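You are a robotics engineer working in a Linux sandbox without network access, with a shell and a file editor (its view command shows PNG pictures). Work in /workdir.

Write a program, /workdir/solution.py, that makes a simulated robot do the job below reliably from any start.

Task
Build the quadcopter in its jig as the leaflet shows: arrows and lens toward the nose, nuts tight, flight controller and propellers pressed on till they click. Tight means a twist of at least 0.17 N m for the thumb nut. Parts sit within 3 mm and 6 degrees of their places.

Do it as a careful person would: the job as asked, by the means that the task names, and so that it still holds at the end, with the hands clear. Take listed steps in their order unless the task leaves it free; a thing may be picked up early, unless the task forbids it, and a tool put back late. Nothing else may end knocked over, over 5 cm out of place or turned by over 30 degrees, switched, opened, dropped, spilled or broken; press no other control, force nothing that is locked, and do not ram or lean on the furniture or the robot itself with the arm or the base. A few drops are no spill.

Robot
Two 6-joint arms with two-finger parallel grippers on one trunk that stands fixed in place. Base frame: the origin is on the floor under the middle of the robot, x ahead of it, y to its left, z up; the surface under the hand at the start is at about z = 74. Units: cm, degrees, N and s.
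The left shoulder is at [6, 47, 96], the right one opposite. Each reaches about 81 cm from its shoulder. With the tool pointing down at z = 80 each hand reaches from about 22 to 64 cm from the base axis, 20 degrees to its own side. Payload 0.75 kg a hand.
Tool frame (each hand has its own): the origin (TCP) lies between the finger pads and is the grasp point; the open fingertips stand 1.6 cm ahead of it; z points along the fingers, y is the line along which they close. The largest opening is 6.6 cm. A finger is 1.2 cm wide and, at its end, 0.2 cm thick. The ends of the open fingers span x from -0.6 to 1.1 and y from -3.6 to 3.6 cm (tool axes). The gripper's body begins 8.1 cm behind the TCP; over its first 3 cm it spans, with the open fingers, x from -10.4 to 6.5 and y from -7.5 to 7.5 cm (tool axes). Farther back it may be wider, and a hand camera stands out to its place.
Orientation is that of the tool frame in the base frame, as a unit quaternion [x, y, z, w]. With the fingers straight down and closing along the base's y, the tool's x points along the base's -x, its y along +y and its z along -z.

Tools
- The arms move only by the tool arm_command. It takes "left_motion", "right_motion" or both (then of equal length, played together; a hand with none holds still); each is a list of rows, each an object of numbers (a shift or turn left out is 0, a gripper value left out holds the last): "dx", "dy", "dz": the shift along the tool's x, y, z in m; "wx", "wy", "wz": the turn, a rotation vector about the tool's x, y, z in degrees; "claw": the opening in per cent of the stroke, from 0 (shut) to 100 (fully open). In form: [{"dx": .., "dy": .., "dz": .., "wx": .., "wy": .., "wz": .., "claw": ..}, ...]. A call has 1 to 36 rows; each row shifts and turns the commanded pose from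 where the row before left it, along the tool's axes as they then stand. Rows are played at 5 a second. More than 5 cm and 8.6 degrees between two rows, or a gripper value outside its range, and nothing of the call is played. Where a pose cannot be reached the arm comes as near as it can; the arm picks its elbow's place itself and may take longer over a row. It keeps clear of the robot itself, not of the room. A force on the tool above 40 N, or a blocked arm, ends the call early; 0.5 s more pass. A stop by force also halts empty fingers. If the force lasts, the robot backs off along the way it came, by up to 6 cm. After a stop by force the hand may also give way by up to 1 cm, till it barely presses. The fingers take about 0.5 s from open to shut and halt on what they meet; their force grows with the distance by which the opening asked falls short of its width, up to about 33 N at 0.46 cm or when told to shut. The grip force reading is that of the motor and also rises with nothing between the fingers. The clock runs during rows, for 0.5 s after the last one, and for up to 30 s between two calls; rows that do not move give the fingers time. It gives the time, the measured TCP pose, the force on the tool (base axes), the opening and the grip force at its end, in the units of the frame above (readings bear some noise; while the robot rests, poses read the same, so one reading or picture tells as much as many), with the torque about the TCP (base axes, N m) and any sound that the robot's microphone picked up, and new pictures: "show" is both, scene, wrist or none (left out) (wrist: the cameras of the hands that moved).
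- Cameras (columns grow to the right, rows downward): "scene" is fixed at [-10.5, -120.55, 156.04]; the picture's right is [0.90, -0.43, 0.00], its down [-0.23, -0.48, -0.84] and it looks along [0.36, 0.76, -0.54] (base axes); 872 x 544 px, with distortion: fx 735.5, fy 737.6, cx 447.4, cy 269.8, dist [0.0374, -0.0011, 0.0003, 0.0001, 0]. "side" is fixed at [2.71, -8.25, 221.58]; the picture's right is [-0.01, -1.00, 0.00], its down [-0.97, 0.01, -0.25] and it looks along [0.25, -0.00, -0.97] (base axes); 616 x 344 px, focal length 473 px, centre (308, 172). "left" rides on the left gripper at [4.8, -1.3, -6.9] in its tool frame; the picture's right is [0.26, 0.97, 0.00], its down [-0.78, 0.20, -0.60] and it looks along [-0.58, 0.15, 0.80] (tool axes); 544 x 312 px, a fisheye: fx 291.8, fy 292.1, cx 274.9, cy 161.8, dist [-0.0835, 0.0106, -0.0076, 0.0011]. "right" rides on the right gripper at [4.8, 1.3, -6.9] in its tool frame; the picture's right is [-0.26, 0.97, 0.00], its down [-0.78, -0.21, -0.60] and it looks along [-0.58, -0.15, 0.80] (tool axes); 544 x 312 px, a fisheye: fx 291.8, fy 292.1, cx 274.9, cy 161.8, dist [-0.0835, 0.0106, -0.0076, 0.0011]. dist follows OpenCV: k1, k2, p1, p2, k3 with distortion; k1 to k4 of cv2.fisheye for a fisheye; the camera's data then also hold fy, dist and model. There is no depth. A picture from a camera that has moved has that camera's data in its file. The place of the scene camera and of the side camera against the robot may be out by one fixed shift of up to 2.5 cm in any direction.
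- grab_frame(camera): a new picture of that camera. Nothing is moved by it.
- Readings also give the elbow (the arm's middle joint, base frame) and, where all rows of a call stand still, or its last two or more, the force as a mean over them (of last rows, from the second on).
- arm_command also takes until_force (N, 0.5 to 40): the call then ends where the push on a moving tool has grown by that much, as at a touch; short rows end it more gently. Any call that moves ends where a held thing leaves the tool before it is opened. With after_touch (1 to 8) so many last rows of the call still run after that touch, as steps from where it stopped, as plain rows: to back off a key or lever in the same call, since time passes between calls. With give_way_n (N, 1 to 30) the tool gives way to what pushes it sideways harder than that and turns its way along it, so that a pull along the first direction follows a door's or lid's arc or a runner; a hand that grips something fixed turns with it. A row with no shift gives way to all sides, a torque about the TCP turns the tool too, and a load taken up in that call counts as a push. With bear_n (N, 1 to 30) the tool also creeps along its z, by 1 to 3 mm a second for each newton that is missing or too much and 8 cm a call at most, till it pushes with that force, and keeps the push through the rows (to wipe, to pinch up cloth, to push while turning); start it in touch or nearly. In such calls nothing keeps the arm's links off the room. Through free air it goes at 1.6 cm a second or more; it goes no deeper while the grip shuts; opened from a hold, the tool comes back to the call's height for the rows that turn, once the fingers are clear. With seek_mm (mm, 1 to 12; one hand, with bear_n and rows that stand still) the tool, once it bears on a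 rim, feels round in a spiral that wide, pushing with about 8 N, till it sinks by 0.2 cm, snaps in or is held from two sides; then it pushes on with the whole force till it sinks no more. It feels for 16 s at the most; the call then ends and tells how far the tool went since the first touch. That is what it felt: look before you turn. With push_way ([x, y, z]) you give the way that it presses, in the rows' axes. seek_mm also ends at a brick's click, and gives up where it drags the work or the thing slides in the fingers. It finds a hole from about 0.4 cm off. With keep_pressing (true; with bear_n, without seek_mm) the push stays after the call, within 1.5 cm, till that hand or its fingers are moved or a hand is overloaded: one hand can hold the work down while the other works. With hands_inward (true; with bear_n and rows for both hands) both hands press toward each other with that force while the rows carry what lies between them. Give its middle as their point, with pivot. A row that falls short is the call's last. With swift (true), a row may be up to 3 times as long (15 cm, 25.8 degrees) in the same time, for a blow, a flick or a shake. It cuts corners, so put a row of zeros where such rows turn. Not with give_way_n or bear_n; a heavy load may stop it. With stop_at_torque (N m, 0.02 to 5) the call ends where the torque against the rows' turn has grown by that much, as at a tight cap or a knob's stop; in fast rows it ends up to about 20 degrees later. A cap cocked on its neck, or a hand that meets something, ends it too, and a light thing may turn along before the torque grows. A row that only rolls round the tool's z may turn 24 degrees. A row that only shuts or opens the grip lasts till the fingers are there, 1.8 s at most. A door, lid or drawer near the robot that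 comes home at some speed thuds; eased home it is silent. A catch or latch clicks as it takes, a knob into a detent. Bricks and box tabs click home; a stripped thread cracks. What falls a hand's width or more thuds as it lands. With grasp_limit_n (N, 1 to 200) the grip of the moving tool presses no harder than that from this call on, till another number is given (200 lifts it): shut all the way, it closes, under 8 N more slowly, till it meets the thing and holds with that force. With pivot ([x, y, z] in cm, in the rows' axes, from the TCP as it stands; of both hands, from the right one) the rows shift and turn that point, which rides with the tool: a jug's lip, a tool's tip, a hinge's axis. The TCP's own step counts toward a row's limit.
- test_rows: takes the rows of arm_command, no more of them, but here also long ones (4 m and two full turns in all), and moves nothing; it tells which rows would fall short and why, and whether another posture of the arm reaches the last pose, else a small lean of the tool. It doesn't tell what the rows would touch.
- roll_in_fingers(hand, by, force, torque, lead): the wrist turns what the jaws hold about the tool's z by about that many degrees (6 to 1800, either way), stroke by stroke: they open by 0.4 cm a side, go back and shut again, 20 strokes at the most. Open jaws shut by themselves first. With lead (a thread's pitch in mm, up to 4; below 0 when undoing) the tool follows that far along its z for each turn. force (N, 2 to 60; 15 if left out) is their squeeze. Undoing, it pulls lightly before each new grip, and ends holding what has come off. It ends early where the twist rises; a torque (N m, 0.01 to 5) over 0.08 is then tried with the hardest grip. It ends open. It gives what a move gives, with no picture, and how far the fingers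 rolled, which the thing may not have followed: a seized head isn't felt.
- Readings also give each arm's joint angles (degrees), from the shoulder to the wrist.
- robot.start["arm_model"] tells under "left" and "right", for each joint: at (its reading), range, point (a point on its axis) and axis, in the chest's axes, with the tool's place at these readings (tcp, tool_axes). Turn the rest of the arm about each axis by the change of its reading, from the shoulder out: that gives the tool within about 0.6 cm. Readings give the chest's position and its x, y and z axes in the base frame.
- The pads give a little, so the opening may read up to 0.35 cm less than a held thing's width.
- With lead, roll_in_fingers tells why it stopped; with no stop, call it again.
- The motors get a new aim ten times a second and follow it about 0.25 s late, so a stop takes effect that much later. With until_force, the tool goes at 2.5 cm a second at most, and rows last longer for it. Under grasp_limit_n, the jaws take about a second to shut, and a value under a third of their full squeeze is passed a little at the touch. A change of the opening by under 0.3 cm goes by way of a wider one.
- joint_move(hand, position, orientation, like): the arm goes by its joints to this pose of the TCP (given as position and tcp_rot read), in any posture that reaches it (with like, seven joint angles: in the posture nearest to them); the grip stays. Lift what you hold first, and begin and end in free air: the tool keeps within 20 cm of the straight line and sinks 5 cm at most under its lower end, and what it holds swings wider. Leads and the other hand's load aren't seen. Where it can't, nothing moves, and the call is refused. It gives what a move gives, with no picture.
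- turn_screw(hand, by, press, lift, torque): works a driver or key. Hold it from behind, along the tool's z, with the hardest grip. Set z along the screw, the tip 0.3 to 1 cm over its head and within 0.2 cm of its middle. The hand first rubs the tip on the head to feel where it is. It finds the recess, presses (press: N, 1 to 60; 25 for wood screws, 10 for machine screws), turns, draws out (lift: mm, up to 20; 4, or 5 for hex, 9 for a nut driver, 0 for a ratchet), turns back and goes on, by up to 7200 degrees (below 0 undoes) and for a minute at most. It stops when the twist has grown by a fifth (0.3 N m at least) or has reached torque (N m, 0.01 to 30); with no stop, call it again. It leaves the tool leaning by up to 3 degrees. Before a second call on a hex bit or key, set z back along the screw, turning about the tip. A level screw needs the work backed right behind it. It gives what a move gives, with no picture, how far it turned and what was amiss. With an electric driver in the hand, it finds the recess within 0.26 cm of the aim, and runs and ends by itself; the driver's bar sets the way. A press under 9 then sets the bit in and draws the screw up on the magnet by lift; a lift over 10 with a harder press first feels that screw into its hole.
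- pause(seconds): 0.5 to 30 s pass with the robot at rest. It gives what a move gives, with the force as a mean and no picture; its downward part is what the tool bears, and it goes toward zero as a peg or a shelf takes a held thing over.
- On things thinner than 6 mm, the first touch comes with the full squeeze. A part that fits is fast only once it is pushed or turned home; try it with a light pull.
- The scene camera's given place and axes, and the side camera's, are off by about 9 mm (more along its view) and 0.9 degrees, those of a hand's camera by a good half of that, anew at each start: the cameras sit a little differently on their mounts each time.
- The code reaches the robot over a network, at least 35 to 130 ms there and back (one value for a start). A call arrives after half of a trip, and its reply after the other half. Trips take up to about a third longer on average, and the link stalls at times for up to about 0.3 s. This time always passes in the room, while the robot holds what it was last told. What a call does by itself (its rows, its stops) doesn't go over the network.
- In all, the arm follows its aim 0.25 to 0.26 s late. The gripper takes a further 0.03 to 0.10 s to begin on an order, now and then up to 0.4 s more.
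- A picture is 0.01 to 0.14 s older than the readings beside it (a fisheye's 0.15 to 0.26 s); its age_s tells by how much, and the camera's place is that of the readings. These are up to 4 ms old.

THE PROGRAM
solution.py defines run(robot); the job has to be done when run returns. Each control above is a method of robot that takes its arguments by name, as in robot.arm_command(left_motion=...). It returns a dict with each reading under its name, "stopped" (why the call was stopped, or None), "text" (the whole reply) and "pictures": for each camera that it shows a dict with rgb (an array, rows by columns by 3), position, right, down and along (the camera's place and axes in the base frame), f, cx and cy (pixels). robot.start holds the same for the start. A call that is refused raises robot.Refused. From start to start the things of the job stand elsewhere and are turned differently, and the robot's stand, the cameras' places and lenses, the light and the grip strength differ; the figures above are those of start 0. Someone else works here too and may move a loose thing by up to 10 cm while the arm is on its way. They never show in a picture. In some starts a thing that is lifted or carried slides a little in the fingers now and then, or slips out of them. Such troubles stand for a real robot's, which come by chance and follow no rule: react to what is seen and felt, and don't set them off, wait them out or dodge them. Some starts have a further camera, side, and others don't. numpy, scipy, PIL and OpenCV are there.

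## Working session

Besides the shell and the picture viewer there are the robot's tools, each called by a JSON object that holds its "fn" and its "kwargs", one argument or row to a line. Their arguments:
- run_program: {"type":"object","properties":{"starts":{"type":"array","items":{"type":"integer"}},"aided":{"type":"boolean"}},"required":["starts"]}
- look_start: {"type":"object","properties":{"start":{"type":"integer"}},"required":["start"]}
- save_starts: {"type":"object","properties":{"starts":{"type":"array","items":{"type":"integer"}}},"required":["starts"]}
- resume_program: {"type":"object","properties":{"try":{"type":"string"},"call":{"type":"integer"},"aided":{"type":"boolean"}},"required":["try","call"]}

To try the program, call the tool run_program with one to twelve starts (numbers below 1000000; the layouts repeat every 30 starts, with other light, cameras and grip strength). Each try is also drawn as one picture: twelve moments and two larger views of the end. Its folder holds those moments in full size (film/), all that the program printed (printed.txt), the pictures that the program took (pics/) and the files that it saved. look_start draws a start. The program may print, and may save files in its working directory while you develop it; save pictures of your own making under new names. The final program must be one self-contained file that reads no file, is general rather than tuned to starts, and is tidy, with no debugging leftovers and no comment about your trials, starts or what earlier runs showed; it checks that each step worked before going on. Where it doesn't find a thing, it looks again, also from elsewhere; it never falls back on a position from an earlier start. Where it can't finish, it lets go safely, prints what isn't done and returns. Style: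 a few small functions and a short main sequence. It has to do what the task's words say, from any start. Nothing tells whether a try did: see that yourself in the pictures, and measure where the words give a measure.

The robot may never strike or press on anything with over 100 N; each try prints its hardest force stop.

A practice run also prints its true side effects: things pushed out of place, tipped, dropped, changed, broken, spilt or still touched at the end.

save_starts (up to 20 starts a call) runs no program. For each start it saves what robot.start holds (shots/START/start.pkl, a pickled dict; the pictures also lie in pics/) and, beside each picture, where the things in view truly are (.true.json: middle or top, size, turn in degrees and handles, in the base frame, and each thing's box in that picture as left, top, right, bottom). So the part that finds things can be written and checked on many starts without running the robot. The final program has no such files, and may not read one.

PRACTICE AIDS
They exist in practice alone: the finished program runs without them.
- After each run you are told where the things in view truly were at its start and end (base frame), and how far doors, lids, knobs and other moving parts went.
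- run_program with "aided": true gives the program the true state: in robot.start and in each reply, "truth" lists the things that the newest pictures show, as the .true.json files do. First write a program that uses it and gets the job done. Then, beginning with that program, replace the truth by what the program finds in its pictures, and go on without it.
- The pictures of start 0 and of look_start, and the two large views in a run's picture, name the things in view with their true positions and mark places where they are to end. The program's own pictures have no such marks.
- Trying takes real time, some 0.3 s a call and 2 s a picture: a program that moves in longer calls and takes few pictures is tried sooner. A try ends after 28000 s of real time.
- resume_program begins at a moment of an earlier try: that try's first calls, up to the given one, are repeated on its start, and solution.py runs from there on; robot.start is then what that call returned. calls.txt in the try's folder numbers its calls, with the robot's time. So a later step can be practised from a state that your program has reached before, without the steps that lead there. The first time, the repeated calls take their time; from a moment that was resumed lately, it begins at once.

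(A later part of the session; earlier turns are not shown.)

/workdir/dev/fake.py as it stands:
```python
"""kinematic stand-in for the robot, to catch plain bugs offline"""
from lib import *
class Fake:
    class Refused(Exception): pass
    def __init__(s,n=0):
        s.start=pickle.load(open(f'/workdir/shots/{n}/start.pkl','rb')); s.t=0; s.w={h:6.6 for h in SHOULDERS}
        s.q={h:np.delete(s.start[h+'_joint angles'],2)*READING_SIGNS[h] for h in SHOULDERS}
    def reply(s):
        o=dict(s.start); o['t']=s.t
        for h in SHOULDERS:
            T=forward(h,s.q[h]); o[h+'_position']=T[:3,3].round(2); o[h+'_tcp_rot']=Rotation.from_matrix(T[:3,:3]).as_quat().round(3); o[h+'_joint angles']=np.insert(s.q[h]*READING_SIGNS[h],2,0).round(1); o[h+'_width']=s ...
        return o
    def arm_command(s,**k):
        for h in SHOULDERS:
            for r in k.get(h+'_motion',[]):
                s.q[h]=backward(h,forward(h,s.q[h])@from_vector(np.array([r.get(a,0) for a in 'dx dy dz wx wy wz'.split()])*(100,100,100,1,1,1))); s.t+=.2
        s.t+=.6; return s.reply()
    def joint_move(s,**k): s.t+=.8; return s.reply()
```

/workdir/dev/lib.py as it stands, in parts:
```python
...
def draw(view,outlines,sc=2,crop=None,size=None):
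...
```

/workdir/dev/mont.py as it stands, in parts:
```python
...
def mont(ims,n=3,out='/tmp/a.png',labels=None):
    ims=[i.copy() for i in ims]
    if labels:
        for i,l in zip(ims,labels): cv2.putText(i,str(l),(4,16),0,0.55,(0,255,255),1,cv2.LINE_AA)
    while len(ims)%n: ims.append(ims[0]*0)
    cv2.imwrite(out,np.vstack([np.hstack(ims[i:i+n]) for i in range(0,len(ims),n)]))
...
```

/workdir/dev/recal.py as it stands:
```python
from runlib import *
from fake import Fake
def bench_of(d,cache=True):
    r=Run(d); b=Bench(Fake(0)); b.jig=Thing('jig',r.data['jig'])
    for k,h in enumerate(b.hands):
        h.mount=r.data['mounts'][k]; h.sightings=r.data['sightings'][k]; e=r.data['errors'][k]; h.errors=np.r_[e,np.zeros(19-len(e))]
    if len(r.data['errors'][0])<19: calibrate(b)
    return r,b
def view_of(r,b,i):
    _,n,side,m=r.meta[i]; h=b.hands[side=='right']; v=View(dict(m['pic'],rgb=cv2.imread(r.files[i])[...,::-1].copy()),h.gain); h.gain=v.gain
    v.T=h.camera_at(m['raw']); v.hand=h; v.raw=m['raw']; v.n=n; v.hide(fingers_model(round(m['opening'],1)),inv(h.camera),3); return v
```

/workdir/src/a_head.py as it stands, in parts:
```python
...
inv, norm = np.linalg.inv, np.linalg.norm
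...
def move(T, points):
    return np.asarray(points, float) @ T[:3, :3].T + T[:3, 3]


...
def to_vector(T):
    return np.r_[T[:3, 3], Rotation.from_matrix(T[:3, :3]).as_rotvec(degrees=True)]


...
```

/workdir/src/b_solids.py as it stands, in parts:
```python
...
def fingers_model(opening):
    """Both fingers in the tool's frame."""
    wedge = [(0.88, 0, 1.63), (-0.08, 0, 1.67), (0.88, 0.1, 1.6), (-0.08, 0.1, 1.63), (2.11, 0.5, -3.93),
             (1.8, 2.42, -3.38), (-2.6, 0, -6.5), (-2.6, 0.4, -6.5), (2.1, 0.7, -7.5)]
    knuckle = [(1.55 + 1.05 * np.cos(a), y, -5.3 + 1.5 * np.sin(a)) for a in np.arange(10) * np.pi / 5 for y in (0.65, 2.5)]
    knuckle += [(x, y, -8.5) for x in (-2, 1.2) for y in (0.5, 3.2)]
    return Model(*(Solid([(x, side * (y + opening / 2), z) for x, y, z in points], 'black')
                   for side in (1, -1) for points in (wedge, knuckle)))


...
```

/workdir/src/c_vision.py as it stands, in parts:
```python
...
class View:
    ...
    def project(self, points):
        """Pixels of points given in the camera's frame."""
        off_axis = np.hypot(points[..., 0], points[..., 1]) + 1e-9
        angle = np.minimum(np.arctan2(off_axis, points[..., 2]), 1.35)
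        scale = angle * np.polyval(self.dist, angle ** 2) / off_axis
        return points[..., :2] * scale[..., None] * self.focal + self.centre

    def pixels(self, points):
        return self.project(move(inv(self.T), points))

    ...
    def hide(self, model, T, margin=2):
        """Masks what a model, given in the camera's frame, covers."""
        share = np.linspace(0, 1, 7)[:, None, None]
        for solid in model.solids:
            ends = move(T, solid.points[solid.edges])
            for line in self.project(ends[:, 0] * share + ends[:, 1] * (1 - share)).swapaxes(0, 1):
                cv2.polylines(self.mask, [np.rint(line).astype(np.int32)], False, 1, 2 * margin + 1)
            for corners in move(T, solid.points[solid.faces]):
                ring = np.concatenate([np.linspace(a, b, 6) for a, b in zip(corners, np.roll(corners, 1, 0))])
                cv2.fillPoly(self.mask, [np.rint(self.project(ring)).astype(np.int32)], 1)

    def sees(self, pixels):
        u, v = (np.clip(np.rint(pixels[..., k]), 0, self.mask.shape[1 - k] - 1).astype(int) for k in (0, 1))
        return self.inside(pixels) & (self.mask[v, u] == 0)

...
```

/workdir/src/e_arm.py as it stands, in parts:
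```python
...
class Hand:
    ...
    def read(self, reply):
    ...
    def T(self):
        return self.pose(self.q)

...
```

View /tmp/a.png

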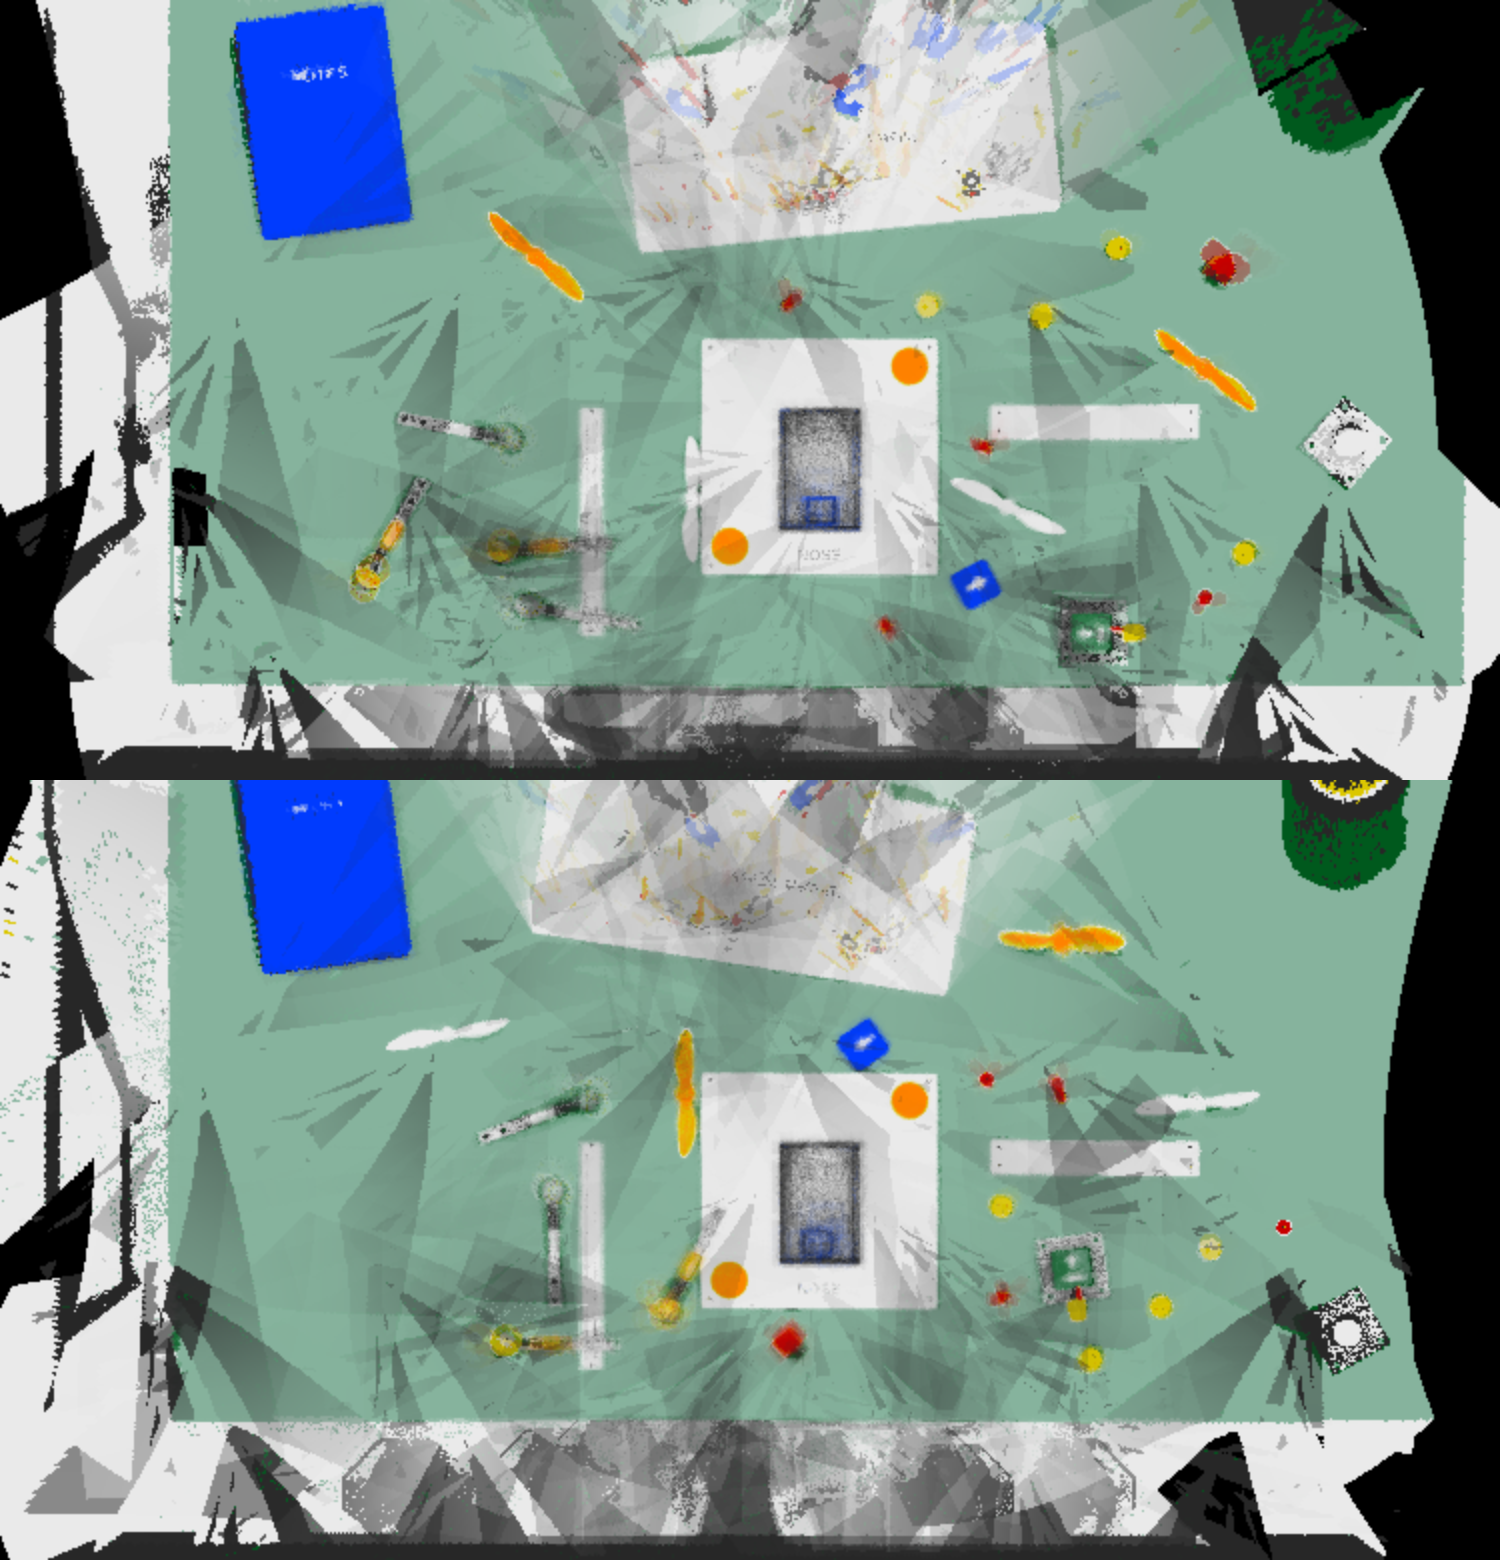

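```bash
cd /workdir; cat > /tmp/t.py <<'E'
import sys; sys.path.insert(0,'/workdir/dev')
from recal import *
ims=[]
for d in ('007_start0','007_start13'):
    r,b=bench_of(d)
    for side,ids in (('left',range(19)),('right',range(19,38))):
        vs=[view_of(r,b,i) for i in ids]; m=np.median([v.rgb for v in vs],0); m=np.percentile([v.rgb for v in vs],80,axis=0)
        im=(255*(np.clip(m,0,255)/255)**.6).astype(np.uint8)[...,::-1].copy(); im=cv2.resize(im,None,fx=1.8,fy=1.8); v=vs[0]; v.mask[:]=0; v.hide(fingers_model(6.6),inv(v.hand.camera),0)
        cs,_=cv2.findContours(cv2.resize(v.mask,None,fx=1.8,fy=1.8),cv2.RETR_LIST,cv2.CHAIN_APPROX_NONE); cv2.drawContours(im,cs,-1,(0,0,255),1); ims.append(im[::-1,::-1])
        print([r.meta[i][3]['opening'] for i in ids][:4],to_vector(v.hand.camera))
mont(ims,2)
E
python3 /tmp/t.py
```

```text
[6.6, 6.6, 6.6, 6.6] [  4.877  -1.399  -7.34  -31.323 -24.104  72.333]
[6.6, 6.6, 6.6, 6.6] [  4.877  -1.399  -7.34  -31.323 -24.104  72.333]
[6.59, 6.59, 6.59, 6.59] [  4.036  -1.001  -6.736 -31.927 -23.789  72.594]
[6.59, 6.59, 6.59, 6.59] [  4.61    0.816  -7.163 -26.054 -33.718 100.775]
```

View /tmp/a.png

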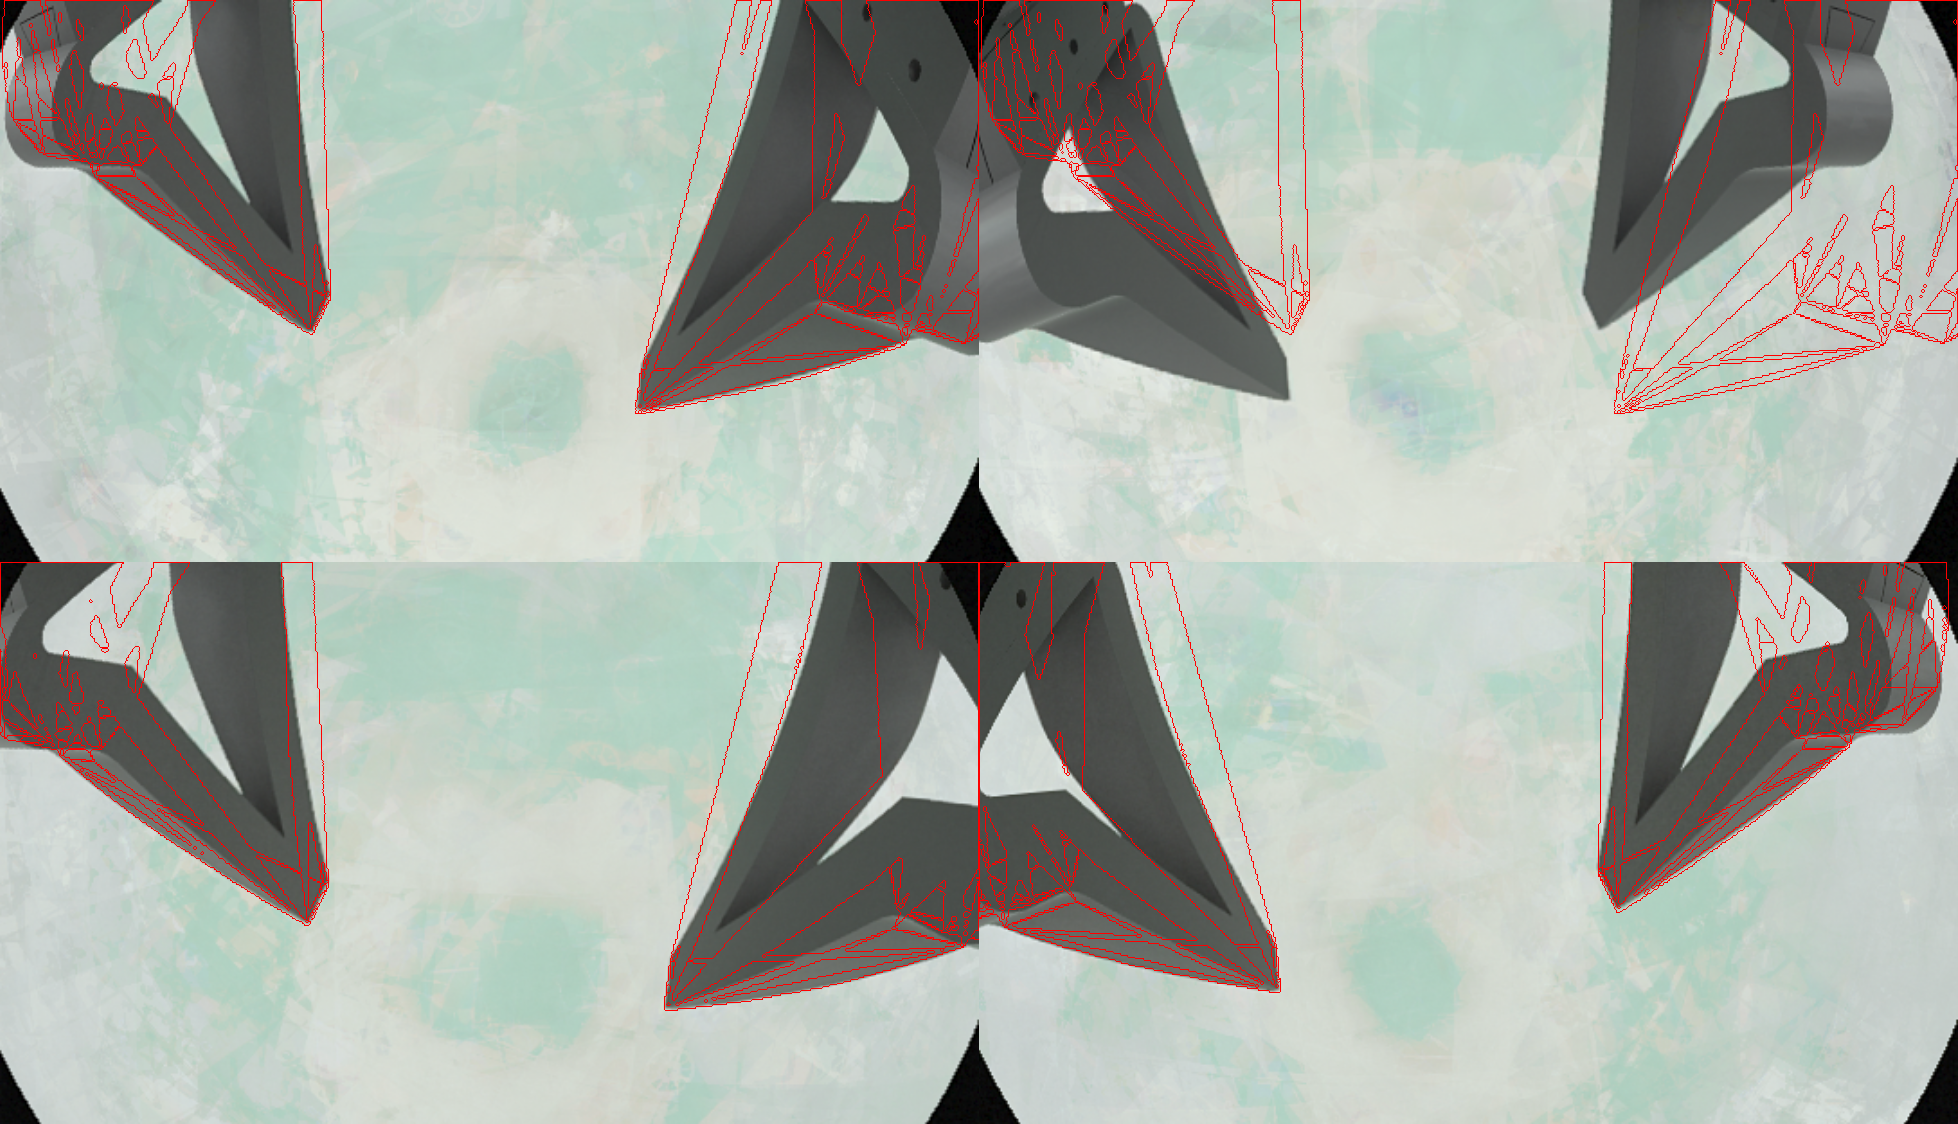

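```bash
cd /workdir; python3 - <<'E'
s=open('/workdir/src/c_vision.py').read()
a=s.index("        share = np.linspace(0, 1, 7)[:, None, None]"); b=s.index("    def sees(")
s=s[:a]+"""        mask = np.zeros_like(self.mask)
        for solid in model.solids:
            corners = move(T, solid.points[solid.faces])
            rings = np.concatenate([np.linspace(corners[:, k - 1], corners[:, k], 6, axis=1) for k in range(3)], 1)
            for ring in np.rint(self.project(rings)).astype(np.int32):
                cv2.fillPoly(mask, [ring], 1)
        self.mask = cv2.dilate(mask, cv2.getStructuringElement(cv2.MORPH_ELLIPSE, (2 * margin + 1,) * 2))

"""+s[b:]
open('/workdir/src/c_vision.py','w').write(s)
s=open('/workdir/src/b_solids.py').read()
s=s.replace("(1.8, 2.42, -3.38), (-2.6, 0, -6.5), (-2.6, 0.4, -6.5), (2.1, 0.7, -7.5)]","(1.8, 2.42, -3.38), (-2.6, 0.33, -6.5), (-2.2, 2.3, -4.6), (2.1, 0.7, -7.5)]")
s=s.replace("(1.55 + 1.05 * np.cos(a), y, -5.3 + 1.5 * np.sin(a)) for a in np.arange(10) * np.pi / 5 for y in (0.65, 2.5)]","(1.6 + 1.1 * np.cos(a), y, -5.2 + 1.55 * np.sin(a)) for a in np.arange(10) * np.pi / 5 for y in (0.65, 2.55)]")
open('/workdir/src/b_solids.py','w').write(s)
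E
cat > /tmp/t.py <<'E'
import sys; sys.path.insert(0,'/workdir/dev')
from recal import *
ims=[]
for d,pts in (('007_start0',[(47.4,-60.9),(28.4,-36.1),(48.6,29),(38.1,34.8),(41.7,4.8)]),('007_start13',[(37.1,-60.7),(42.4,-33.4),(45.8,18.6)])):
    r,b=bench_of(d); vs=[view_of(r,b,i) for i in range(len(r.meta)-(8 if d[-2:]=='t0' else 0))]
    for p in pts:
        P=np.array([*p,75]); ok=[v for v in vs if v.sees(v.pixels(P))]; ok.sort(key=lambda v:norm(v.T[:3,3]-P)); row=[]
        for v in ok[:10]:
            row.append(draw(v,[],1.6,(*v.pixels(P),60)))
        ims+=[cv2.resize(i,(192,192)) for i in row]+[np.zeros((192,192,3),np.uint8)]*(10-len(row))
mont(ims,10)
E
python3 /tmp/t.py
```

```text
Traceback (most recent call last):
  File "/tmp/t.py", line 5, in <module>
    r,b=bench_of(d); vs=[view_of(r,b,i) for i in range(len(r.meta)-(8 if d[-2:]=='t0' else 0))]
                         ~~~~~~~^^^^^^^
  File "/workdir/dev/recal.py", line 11, in view_of
    v.T=h.camera_at(m['raw']); v.hand=h; v.raw=m['raw']; v.n=n; v.hide(fingers_model(round(m['opening'],1)),inv(h.camera),3); return v
                                                                ~~~~~~^^^^^^^^^^^^^^^^^^^^^^^^^^^^^^^^^^^^^^^^^^^^^^^^^^^^^^
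  File "/workdir/src/c_vision.py", line 51, in hide
    cv2.fillPoly(mask, [ring], 1)
    ~~~~~~~~~~~~^^^^^^^^^^^^^^^^^
cv2.error: OpenCV(4.12.0) /io/opencv/modules/imgproc/src/drawing.cpp:2426: error: (-215:Assertion failed) p.checkVector(2, CV_32S) > 0 in function 'fillPoly'
```

View /tmp/a.png

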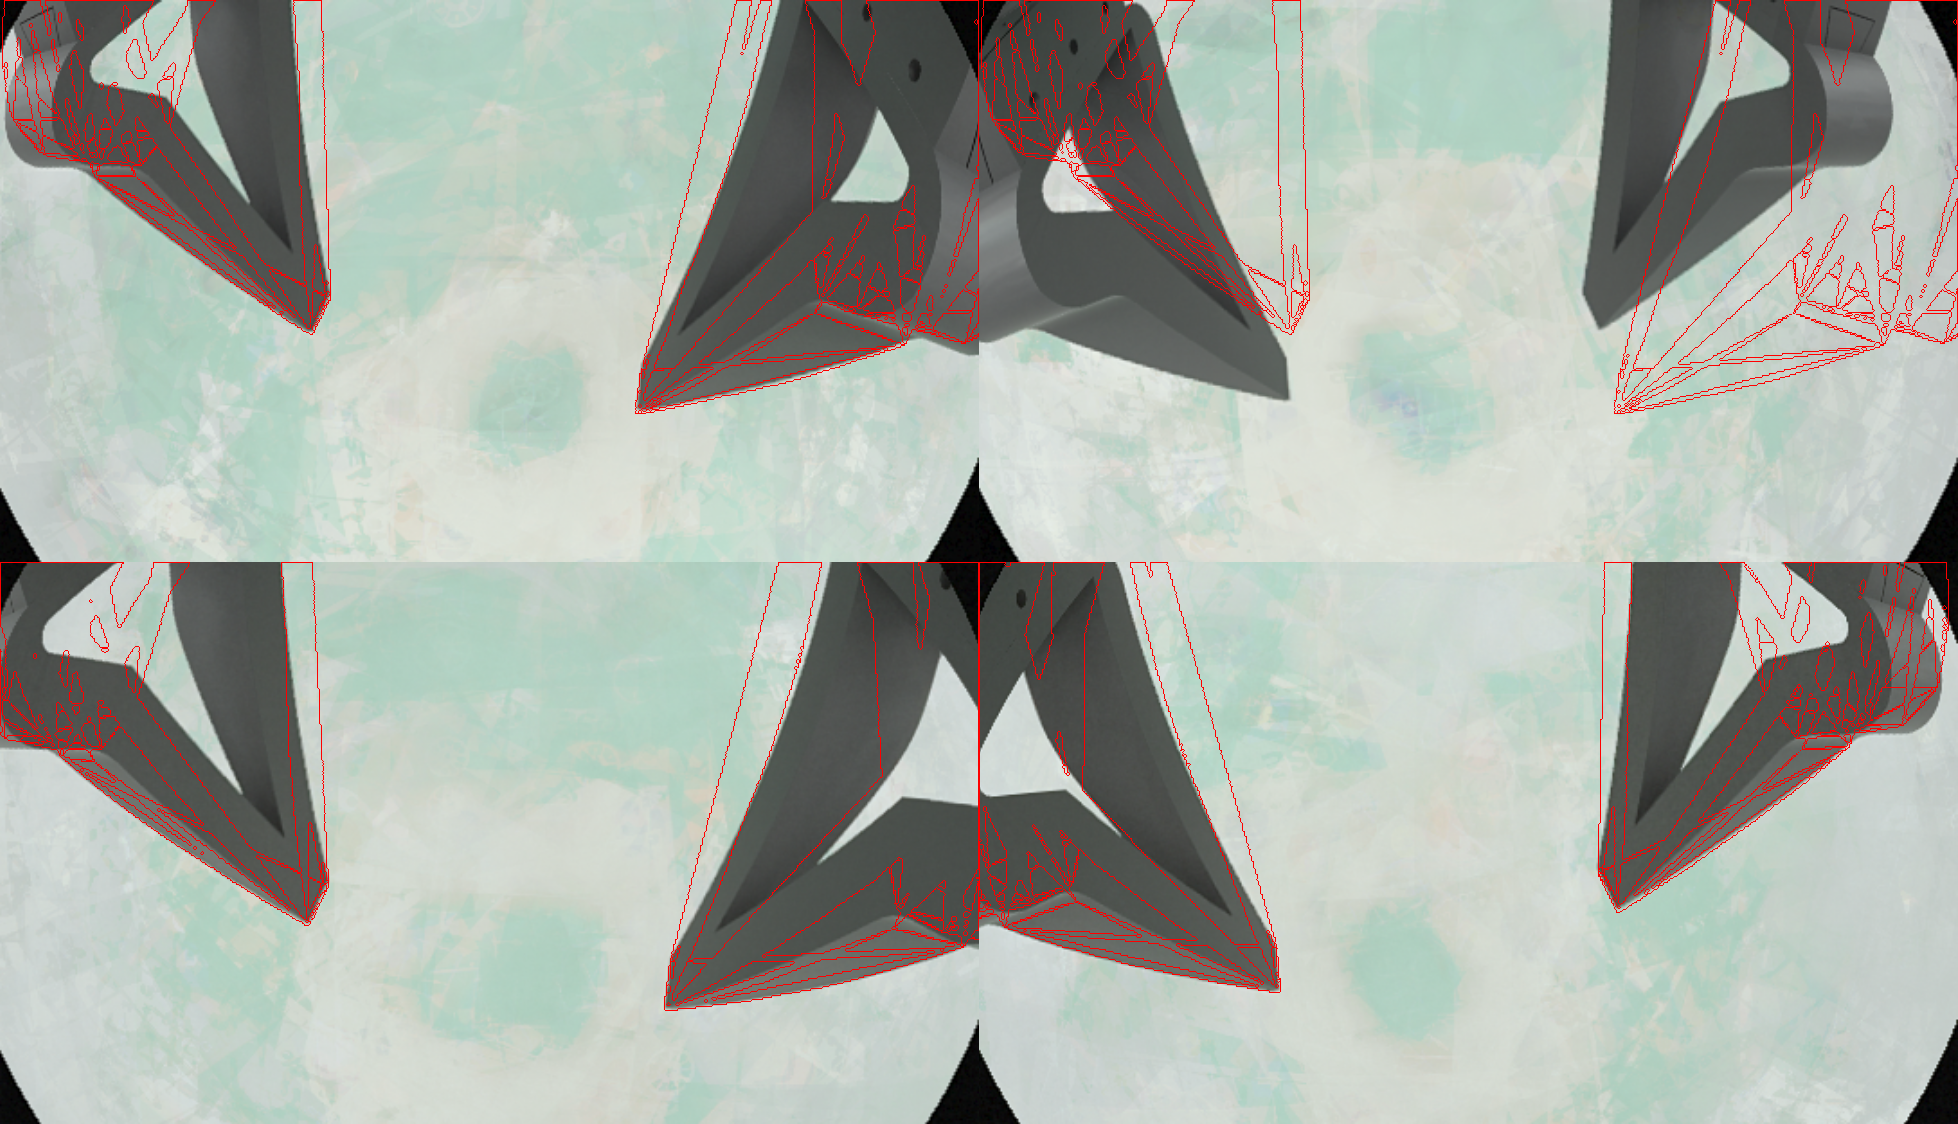

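```bash
cd /workdir; ls; ls src dev runs; wc -l src/*; cat src/a_head.py src/b_solids.py
```

```text
dev
pics
runs
shots
solution.py
src
start0
dev:
build.py
cam.py
fake.py
fing.py
fitjig.py
fitparts.py
hid.py
kin.py
lib.py
mont.py
parts_par.py
recal.py
runlib.py
v5.py
x_data.py
x_fric.py
x_log.py

runs:
003_start0
004_start0
005_start0
006_start0
007_start0
007_start13
007_start2
008_start0

src:
a_head.py
b_solids.py
c_vision.py
d_map.py
e_arm.py
f_space.py
g_survey.py
   78 src/a_head.py
  135 src/b_solids.py
  247 src/c_vision.py
  108 src/d_map.py
  164 src/e_arm.py
   74 src/f_space.py
  117 src/g_survey.py
  923 total
"""Builds the quadcopter in its jig, guided by the two hand cameras.

Lengths are in cm, angles in degrees, poses are 4 x 4 matrices. Every part has a 3-D model whose
edges are fitted to the pictures: on the table to grasp it, in the fingers to know how it is held,
and on the jig to check that it sits. The jig, fitted in the same way, tells where the hand truly is.
"""
import itertools
from functools import lru_cache

import cv2
import numpy as np
from scipy.optimize import least_squares
from scipy.spatial import ConvexHull
from scipy.spatial.transform import Rotation

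inv, norm = np.linalg.inv, np.linalg.norm


class Unfinished(Exception):
    """The job can't go on."""


# ---------------------------------------------------------------- poses

def rot(axis, degrees):
    c, s = np.cos(np.radians(degrees)), np.sin(np.radians(degrees))
    j, k = {'x': (1, 2), 'y': (2, 0), 'z': (0, 1)}[axis]
    R = np.eye(3)
    R[j, j], R[j, k], R[k, j], R[k, k] = c, -s, s, c
    return R


def pose(position=(0, 0, 0), R=np.eye(3)):
    T = np.eye(4)
    T[:3, :3], T[:3, 3] = R, position
    return T


def flat(x, y, z, yaw=0.0):
    return pose((x, y, z), rot('z', yaw))


def lifted(T, height):
    return pose((0, 0, height)) @ T


def move(T, points):
    return np.asarray(points, float) @ T[:3, :3].T + T[:3, 3]


def from_vector(v):
    """The pose that shifts by v[:3] and turns by the rotation vector v[3:]."""
    return pose(v[:3], cv2.Rodrigues(np.radians(np.asarray(v[3:], float)))[0])


def to_vector(T):
    return np.r_[T[:3, 3], Rotation.from_matrix(T[:3, :3]).as_rotvec(degrees=True)]


def blend(A, B, share):
    return A @ from_vector(to_vector(inv(A) @ B) * share)


def yaw_of(T):
    return np.degrees(np.arctan2(T[1, 0], T[0, 0]))


def tilt_of(T):
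    return np.degrees(np.arccos(np.clip(abs(T[2, 2]), 0, 1)))


def wrapped(degrees, period=360):
    return (degrees + period / 2) % period - period / 2


def unit(v):
    return v / (norm(v, axis=-1, keepdims=True) + 1e-12)


# ---------------------------------------------------------------- models of the things

TABLE = 74.0
EDGE_WEIGHT = 0.5
COLOURS = dict(  # red, green, blue and shine
    table=(135, 180, 158, 0), board=(205, 200, 188, 0), orange=(228, 115, 45, 0.1), disc=(172, 174, 186, 0.2),
    navy=(52, 60, 84, 0.05), carbon=(72, 72, 74, 0.15), seat=(135, 150, 195, 0.05), steel=(165, 165, 160, 0.25),
    black=(25, 26, 26, 0.1), red=(140, 35, 35, 0.1), brass=(160, 125, 50, 0.35), white=(225, 225, 220, 0),
    blue=(50, 100, 190, 0.05), pcb=(35, 66, 48, 0.1), yellow=(200, 160, 40, 0.05), silver=(175, 178, 182, 0.2))


class Solid:
    """The convex hull of some points, in one colour."""

    def __init__(self, points, colour):
        self.points, self.paint, self.colour = np.asarray(points, float), colour, COLOURS[colour]
        hull = ConvexHull(self.points)
        self.planes = np.unique(hull.equations.round(7), axis=0)
        face, corner = np.nonzero(hull.neighbors > np.arange(len(hull.neighbors))[:, None])
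        normals = np.stack([hull.equations[face, :3], hull.equations[hull.neighbors[face, corner], :3]], 1)
        real = (normals[:, 0] * normals[:, 1]).sum(1) < 0.9999
        self.edges = hull.simplices[face[:, None], (corner[:, None] + (1, 2)) % 3][real]
        self.normals, self.faces = normals[real], hull.simplices


class Model:
    def __init__(self, *solids):
        self.solids = solids
        self.ends = np.concatenate([s.points[s.edges] for s in solids])
        self.normals = np.concatenate([s.normals for s in solids])
        self.sharp = (self.normals[:, 0] * self.normals[:, 1]).sum(1) < 0.5
        self.owner = np.concatenate([np.full(len(s.edges), i) for i, s in enumerate(solids)])
        self.centres = np.array([(s.points.min(0) + s.points.max(0)) / 2 for s in solids])
        self.radii = np.array([norm(s.points - c, axis=1).max() for s, c in zip(solids, self.centres)])
        self.low, self.high = self.ends.min((0, 1)), self.ends.max((0, 1))


def prism(corners, z0, z1, colour):
    return Solid([(x, y, z) for z in (z0, z1) for x, y in corners], colour)


def box(x0, x1, y0, y1, z0, z1, colour):
    return prism([(x0, y0), (x1, y0), (x1, y1), (x0, y1)], z0, z1, colour)


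def lathe(rings, colour, x=0.0, y=0.0, T=np.eye(4), sides=24):
    """A round solid from its (radius, height) rings."""
    angles = np.arange(sides) * 2 * np.pi / sides
    mean = 2 / (1 + np.sinc(1 / sides))
    return Solid(move(T, [(x + mean * r * np.cos(a), y + mean * r * np.sin(a), z) for r, z in rings for a in angles]), colour)


def cylinder(r, z0, z1, colour, x=0.0, y=0.0, **options):
    return lathe([(r, z0), (r, z1)], colour, x, y, **options)


def spot(r, z, colour, x=0.0, y=0.0):
    return cylinder(r, z - 0.01, z + 0.005, colour, x, y)


def arrow(z, tip, neck, tail, head, shaft):
    return [prism([(tip, 0), (neck, head), (neck, -head)], z - 0.01, z + 0.005, 'white'),
            box(neck - 0.01, tail, -shaft, shaft, z - 0.01, z + 0.005, 'white')]


# The jig's x points away from its nose. A part's origin is the middle of its underside
# (of a motor arm: its hole for the post), and its x is the jig's once it is mounted.
CORNERS = ((1, 1), (1, -1), (-1, 1), (-1, -1))
BOARD, DECK, POST, POST_TOP, MOTOR = 0.4, 1.65, 2.6, 6.0, 9.05


def jig_model():
    solids = [box(-11.75, 11.75, -11.75, 11.75, 0, BOARD, 'board'), box(-7.47, 4.66, -4.05, 4.05, BOARD, 1.2, 'navy'),
              box(-6.8, 4.0, -3.4, 3.4, 1.1, DECK, 'carbon')]
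    solids += [box(*wall, DECK, 2.7, 'seat') for wall in (
        (-6.56, -6.34, -1.56, 1.56), (-4.09, -3.87, -1.56, 1.56), (-6.56, -3.87, -1.56, -1.34), (-6.56, -3.87, 1.34, 1.56))]
    for a, b in CORNERS:
        solids += [spot(1.9, BOARD, 'disc' if a == b else 'orange', 9 * a, 9 * b),
                   cylinder(0.24, DECK, POST_TOP, 'steel', POST * a, POST * b, sides=10)]
    return Model(*solids)


def arm_model(colour):
    return Model(box(-2.52, MOTOR, -0.7, 0.7, 0, 0.42, 'carbon'), box(2.76, 5.25, -0.55, 0.55, 0.42, 0.8, colour),
                 cylinder(1.52, 0, 0.42, 'carbon', MOTOR), cylinder(1.0, -1.25, 0, 'black', MOTOR),
                 cylinder(1.37, 0.42, 1.02, 'black', MOTOR), cylinder(1.37, 1.02, 2.27, colour, MOTOR),
                 cylinder(0.24, 2.27, 3.4, 'steel', MOTOR, sides=10),
                 spot(0.27, 0.42, 'black'), spot(0.23, 0.42, 'black', -1.85))


def propeller_model(colour, handed):
    stations = ((0.6, 0.39, 0.97, -0.4, 0.51), (1.4, 0.65, 1.0, -0.5, 0.44), (2.4, 0.94, 1.01, -0.65, 0.45),
                (3.4, 0.96, 0.96, -0.66, 0.49), (4.4, 0.8, 0.88, -0.6, 0.56), (5.4, 0.5, 0.81, -0.53, 0.63),
                (6.3, -0.05, 0.72, -0.25, 0.7))
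    blades = [Solid([(way * x, way * handed * y, z + dz) for x, *edges in pair for y, z in (edges[:2], edges[2:])
                     for dz in (-0.03, 0.03)], colour) for way in (1, -1) for pair in itertools.pairwise(stations)]
    return Model(lathe([(0.79, 0), (0.79, 1.33), (0.67, 1.6), (0.4, 1.78), (0.1, 1.85)], colour), *blades)


def leaflet_model():
    face = [(x + back, y, z) for x, z in ((0, 0), (11.0, 28.0)) for y in (-21, 21) for back in (0, 0.3)]
    return Model(Solid(face, 'white'))


@lru_cache(maxsize=64)
def fingers_model(opening):
    """Both fingers in the tool's frame."""
    wedge = [(0.88, 0, 1.63), (-0.08, 0, 1.67), (0.88, 0.1, 1.6), (-0.08, 0.1, 1.63), (2.11, 0.5, -3.93),
             (1.8, 2.42, -3.38), (-2.6, 0.33, -6.5), (-2.2, 2.3, -4.6), (2.1, 0.7, -7.5)]
    knuckle = [(1.6 + 1.1 * np.cos(a), y, -5.2 + 1.55 * np.sin(a)) for a in np.arange(10) * np.pi / 5 for y in (0.65, 2.55)]
    knuckle += [(x, y, -8.5) for x in (-2, 1.2) for y in (0.5, 3.2)]
    return Model(*(Solid([(x, side * (y + opening / 2), z) for x, y, z in points], 'black')
                   for side in (1, -1) for points in (wedge, knuckle)))


MODELS = {
    'jig': jig_model(),
    'leaflet': leaflet_model(),
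    'rack': Model(box(-1.8, 1.8, -10.5, 10.5, 0, 0.5, 'board')),
    'rail': Model(box(-11.5, 11.5, -1.2, 1.2, 0, 0.3, 'board'), box(-10, 10, -0.5, 0.5, 0.3, 1.25, 'board')),
    'orange arm': arm_model('orange'),
    'silver arm': arm_model('silver'),
    'power board': Model(box(-3.4, 3.4, -3.4, 3.4, 0, 0.2, 'carbon'), box(-1.85, 1.85, -1.85, 1.85, 0.2, 1.1, 'pcb'),
                         *arrow(1.1, -1.46, -0.7, 0.01, 0.63, 0.22), box(0.72, 1.07, -0.78, 0.78, 1.1, 1.54, 'board'),
                         box(3.3, 5.2, -0.75, 0.75, 0.25, 1.0, 'yellow')),
    'flight controller': Model(box(-1.8, 1.8, -1.8, 1.8, 0, 1.2, 'blue'), *arrow(1.2, -1.17, 0, 1.1, 0.97, 0.35)),
    'camera': Model(box(-1, 1, -1.2, 1.2, 0, 2.8, 'red'), cylinder(0.75, 1, 2, 'black', T=pose((0, 0, 1.9), rot('y', -90)))),
    'spacer': Model(cylinder(0.64, 0, 2.6, 'red'), spot(0.27, 2.6, 'black')),
    'top plate': Model(box(-3.4, 3.4, -3.4, 3.4, 0, 0.2, 'carbon'), lathe([(1.24, 0.2), (1.24, 1.15), (1.06, 1.33)], 'white')),
    'nut': Model(cylinder(1.08, 0, 1.25, 'brass'), spot(0.27, 1.25, 'black')),
    'orange propeller': propeller_model('orange', 1),
    'white propeller': propeller_model('white', -1),
}
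```

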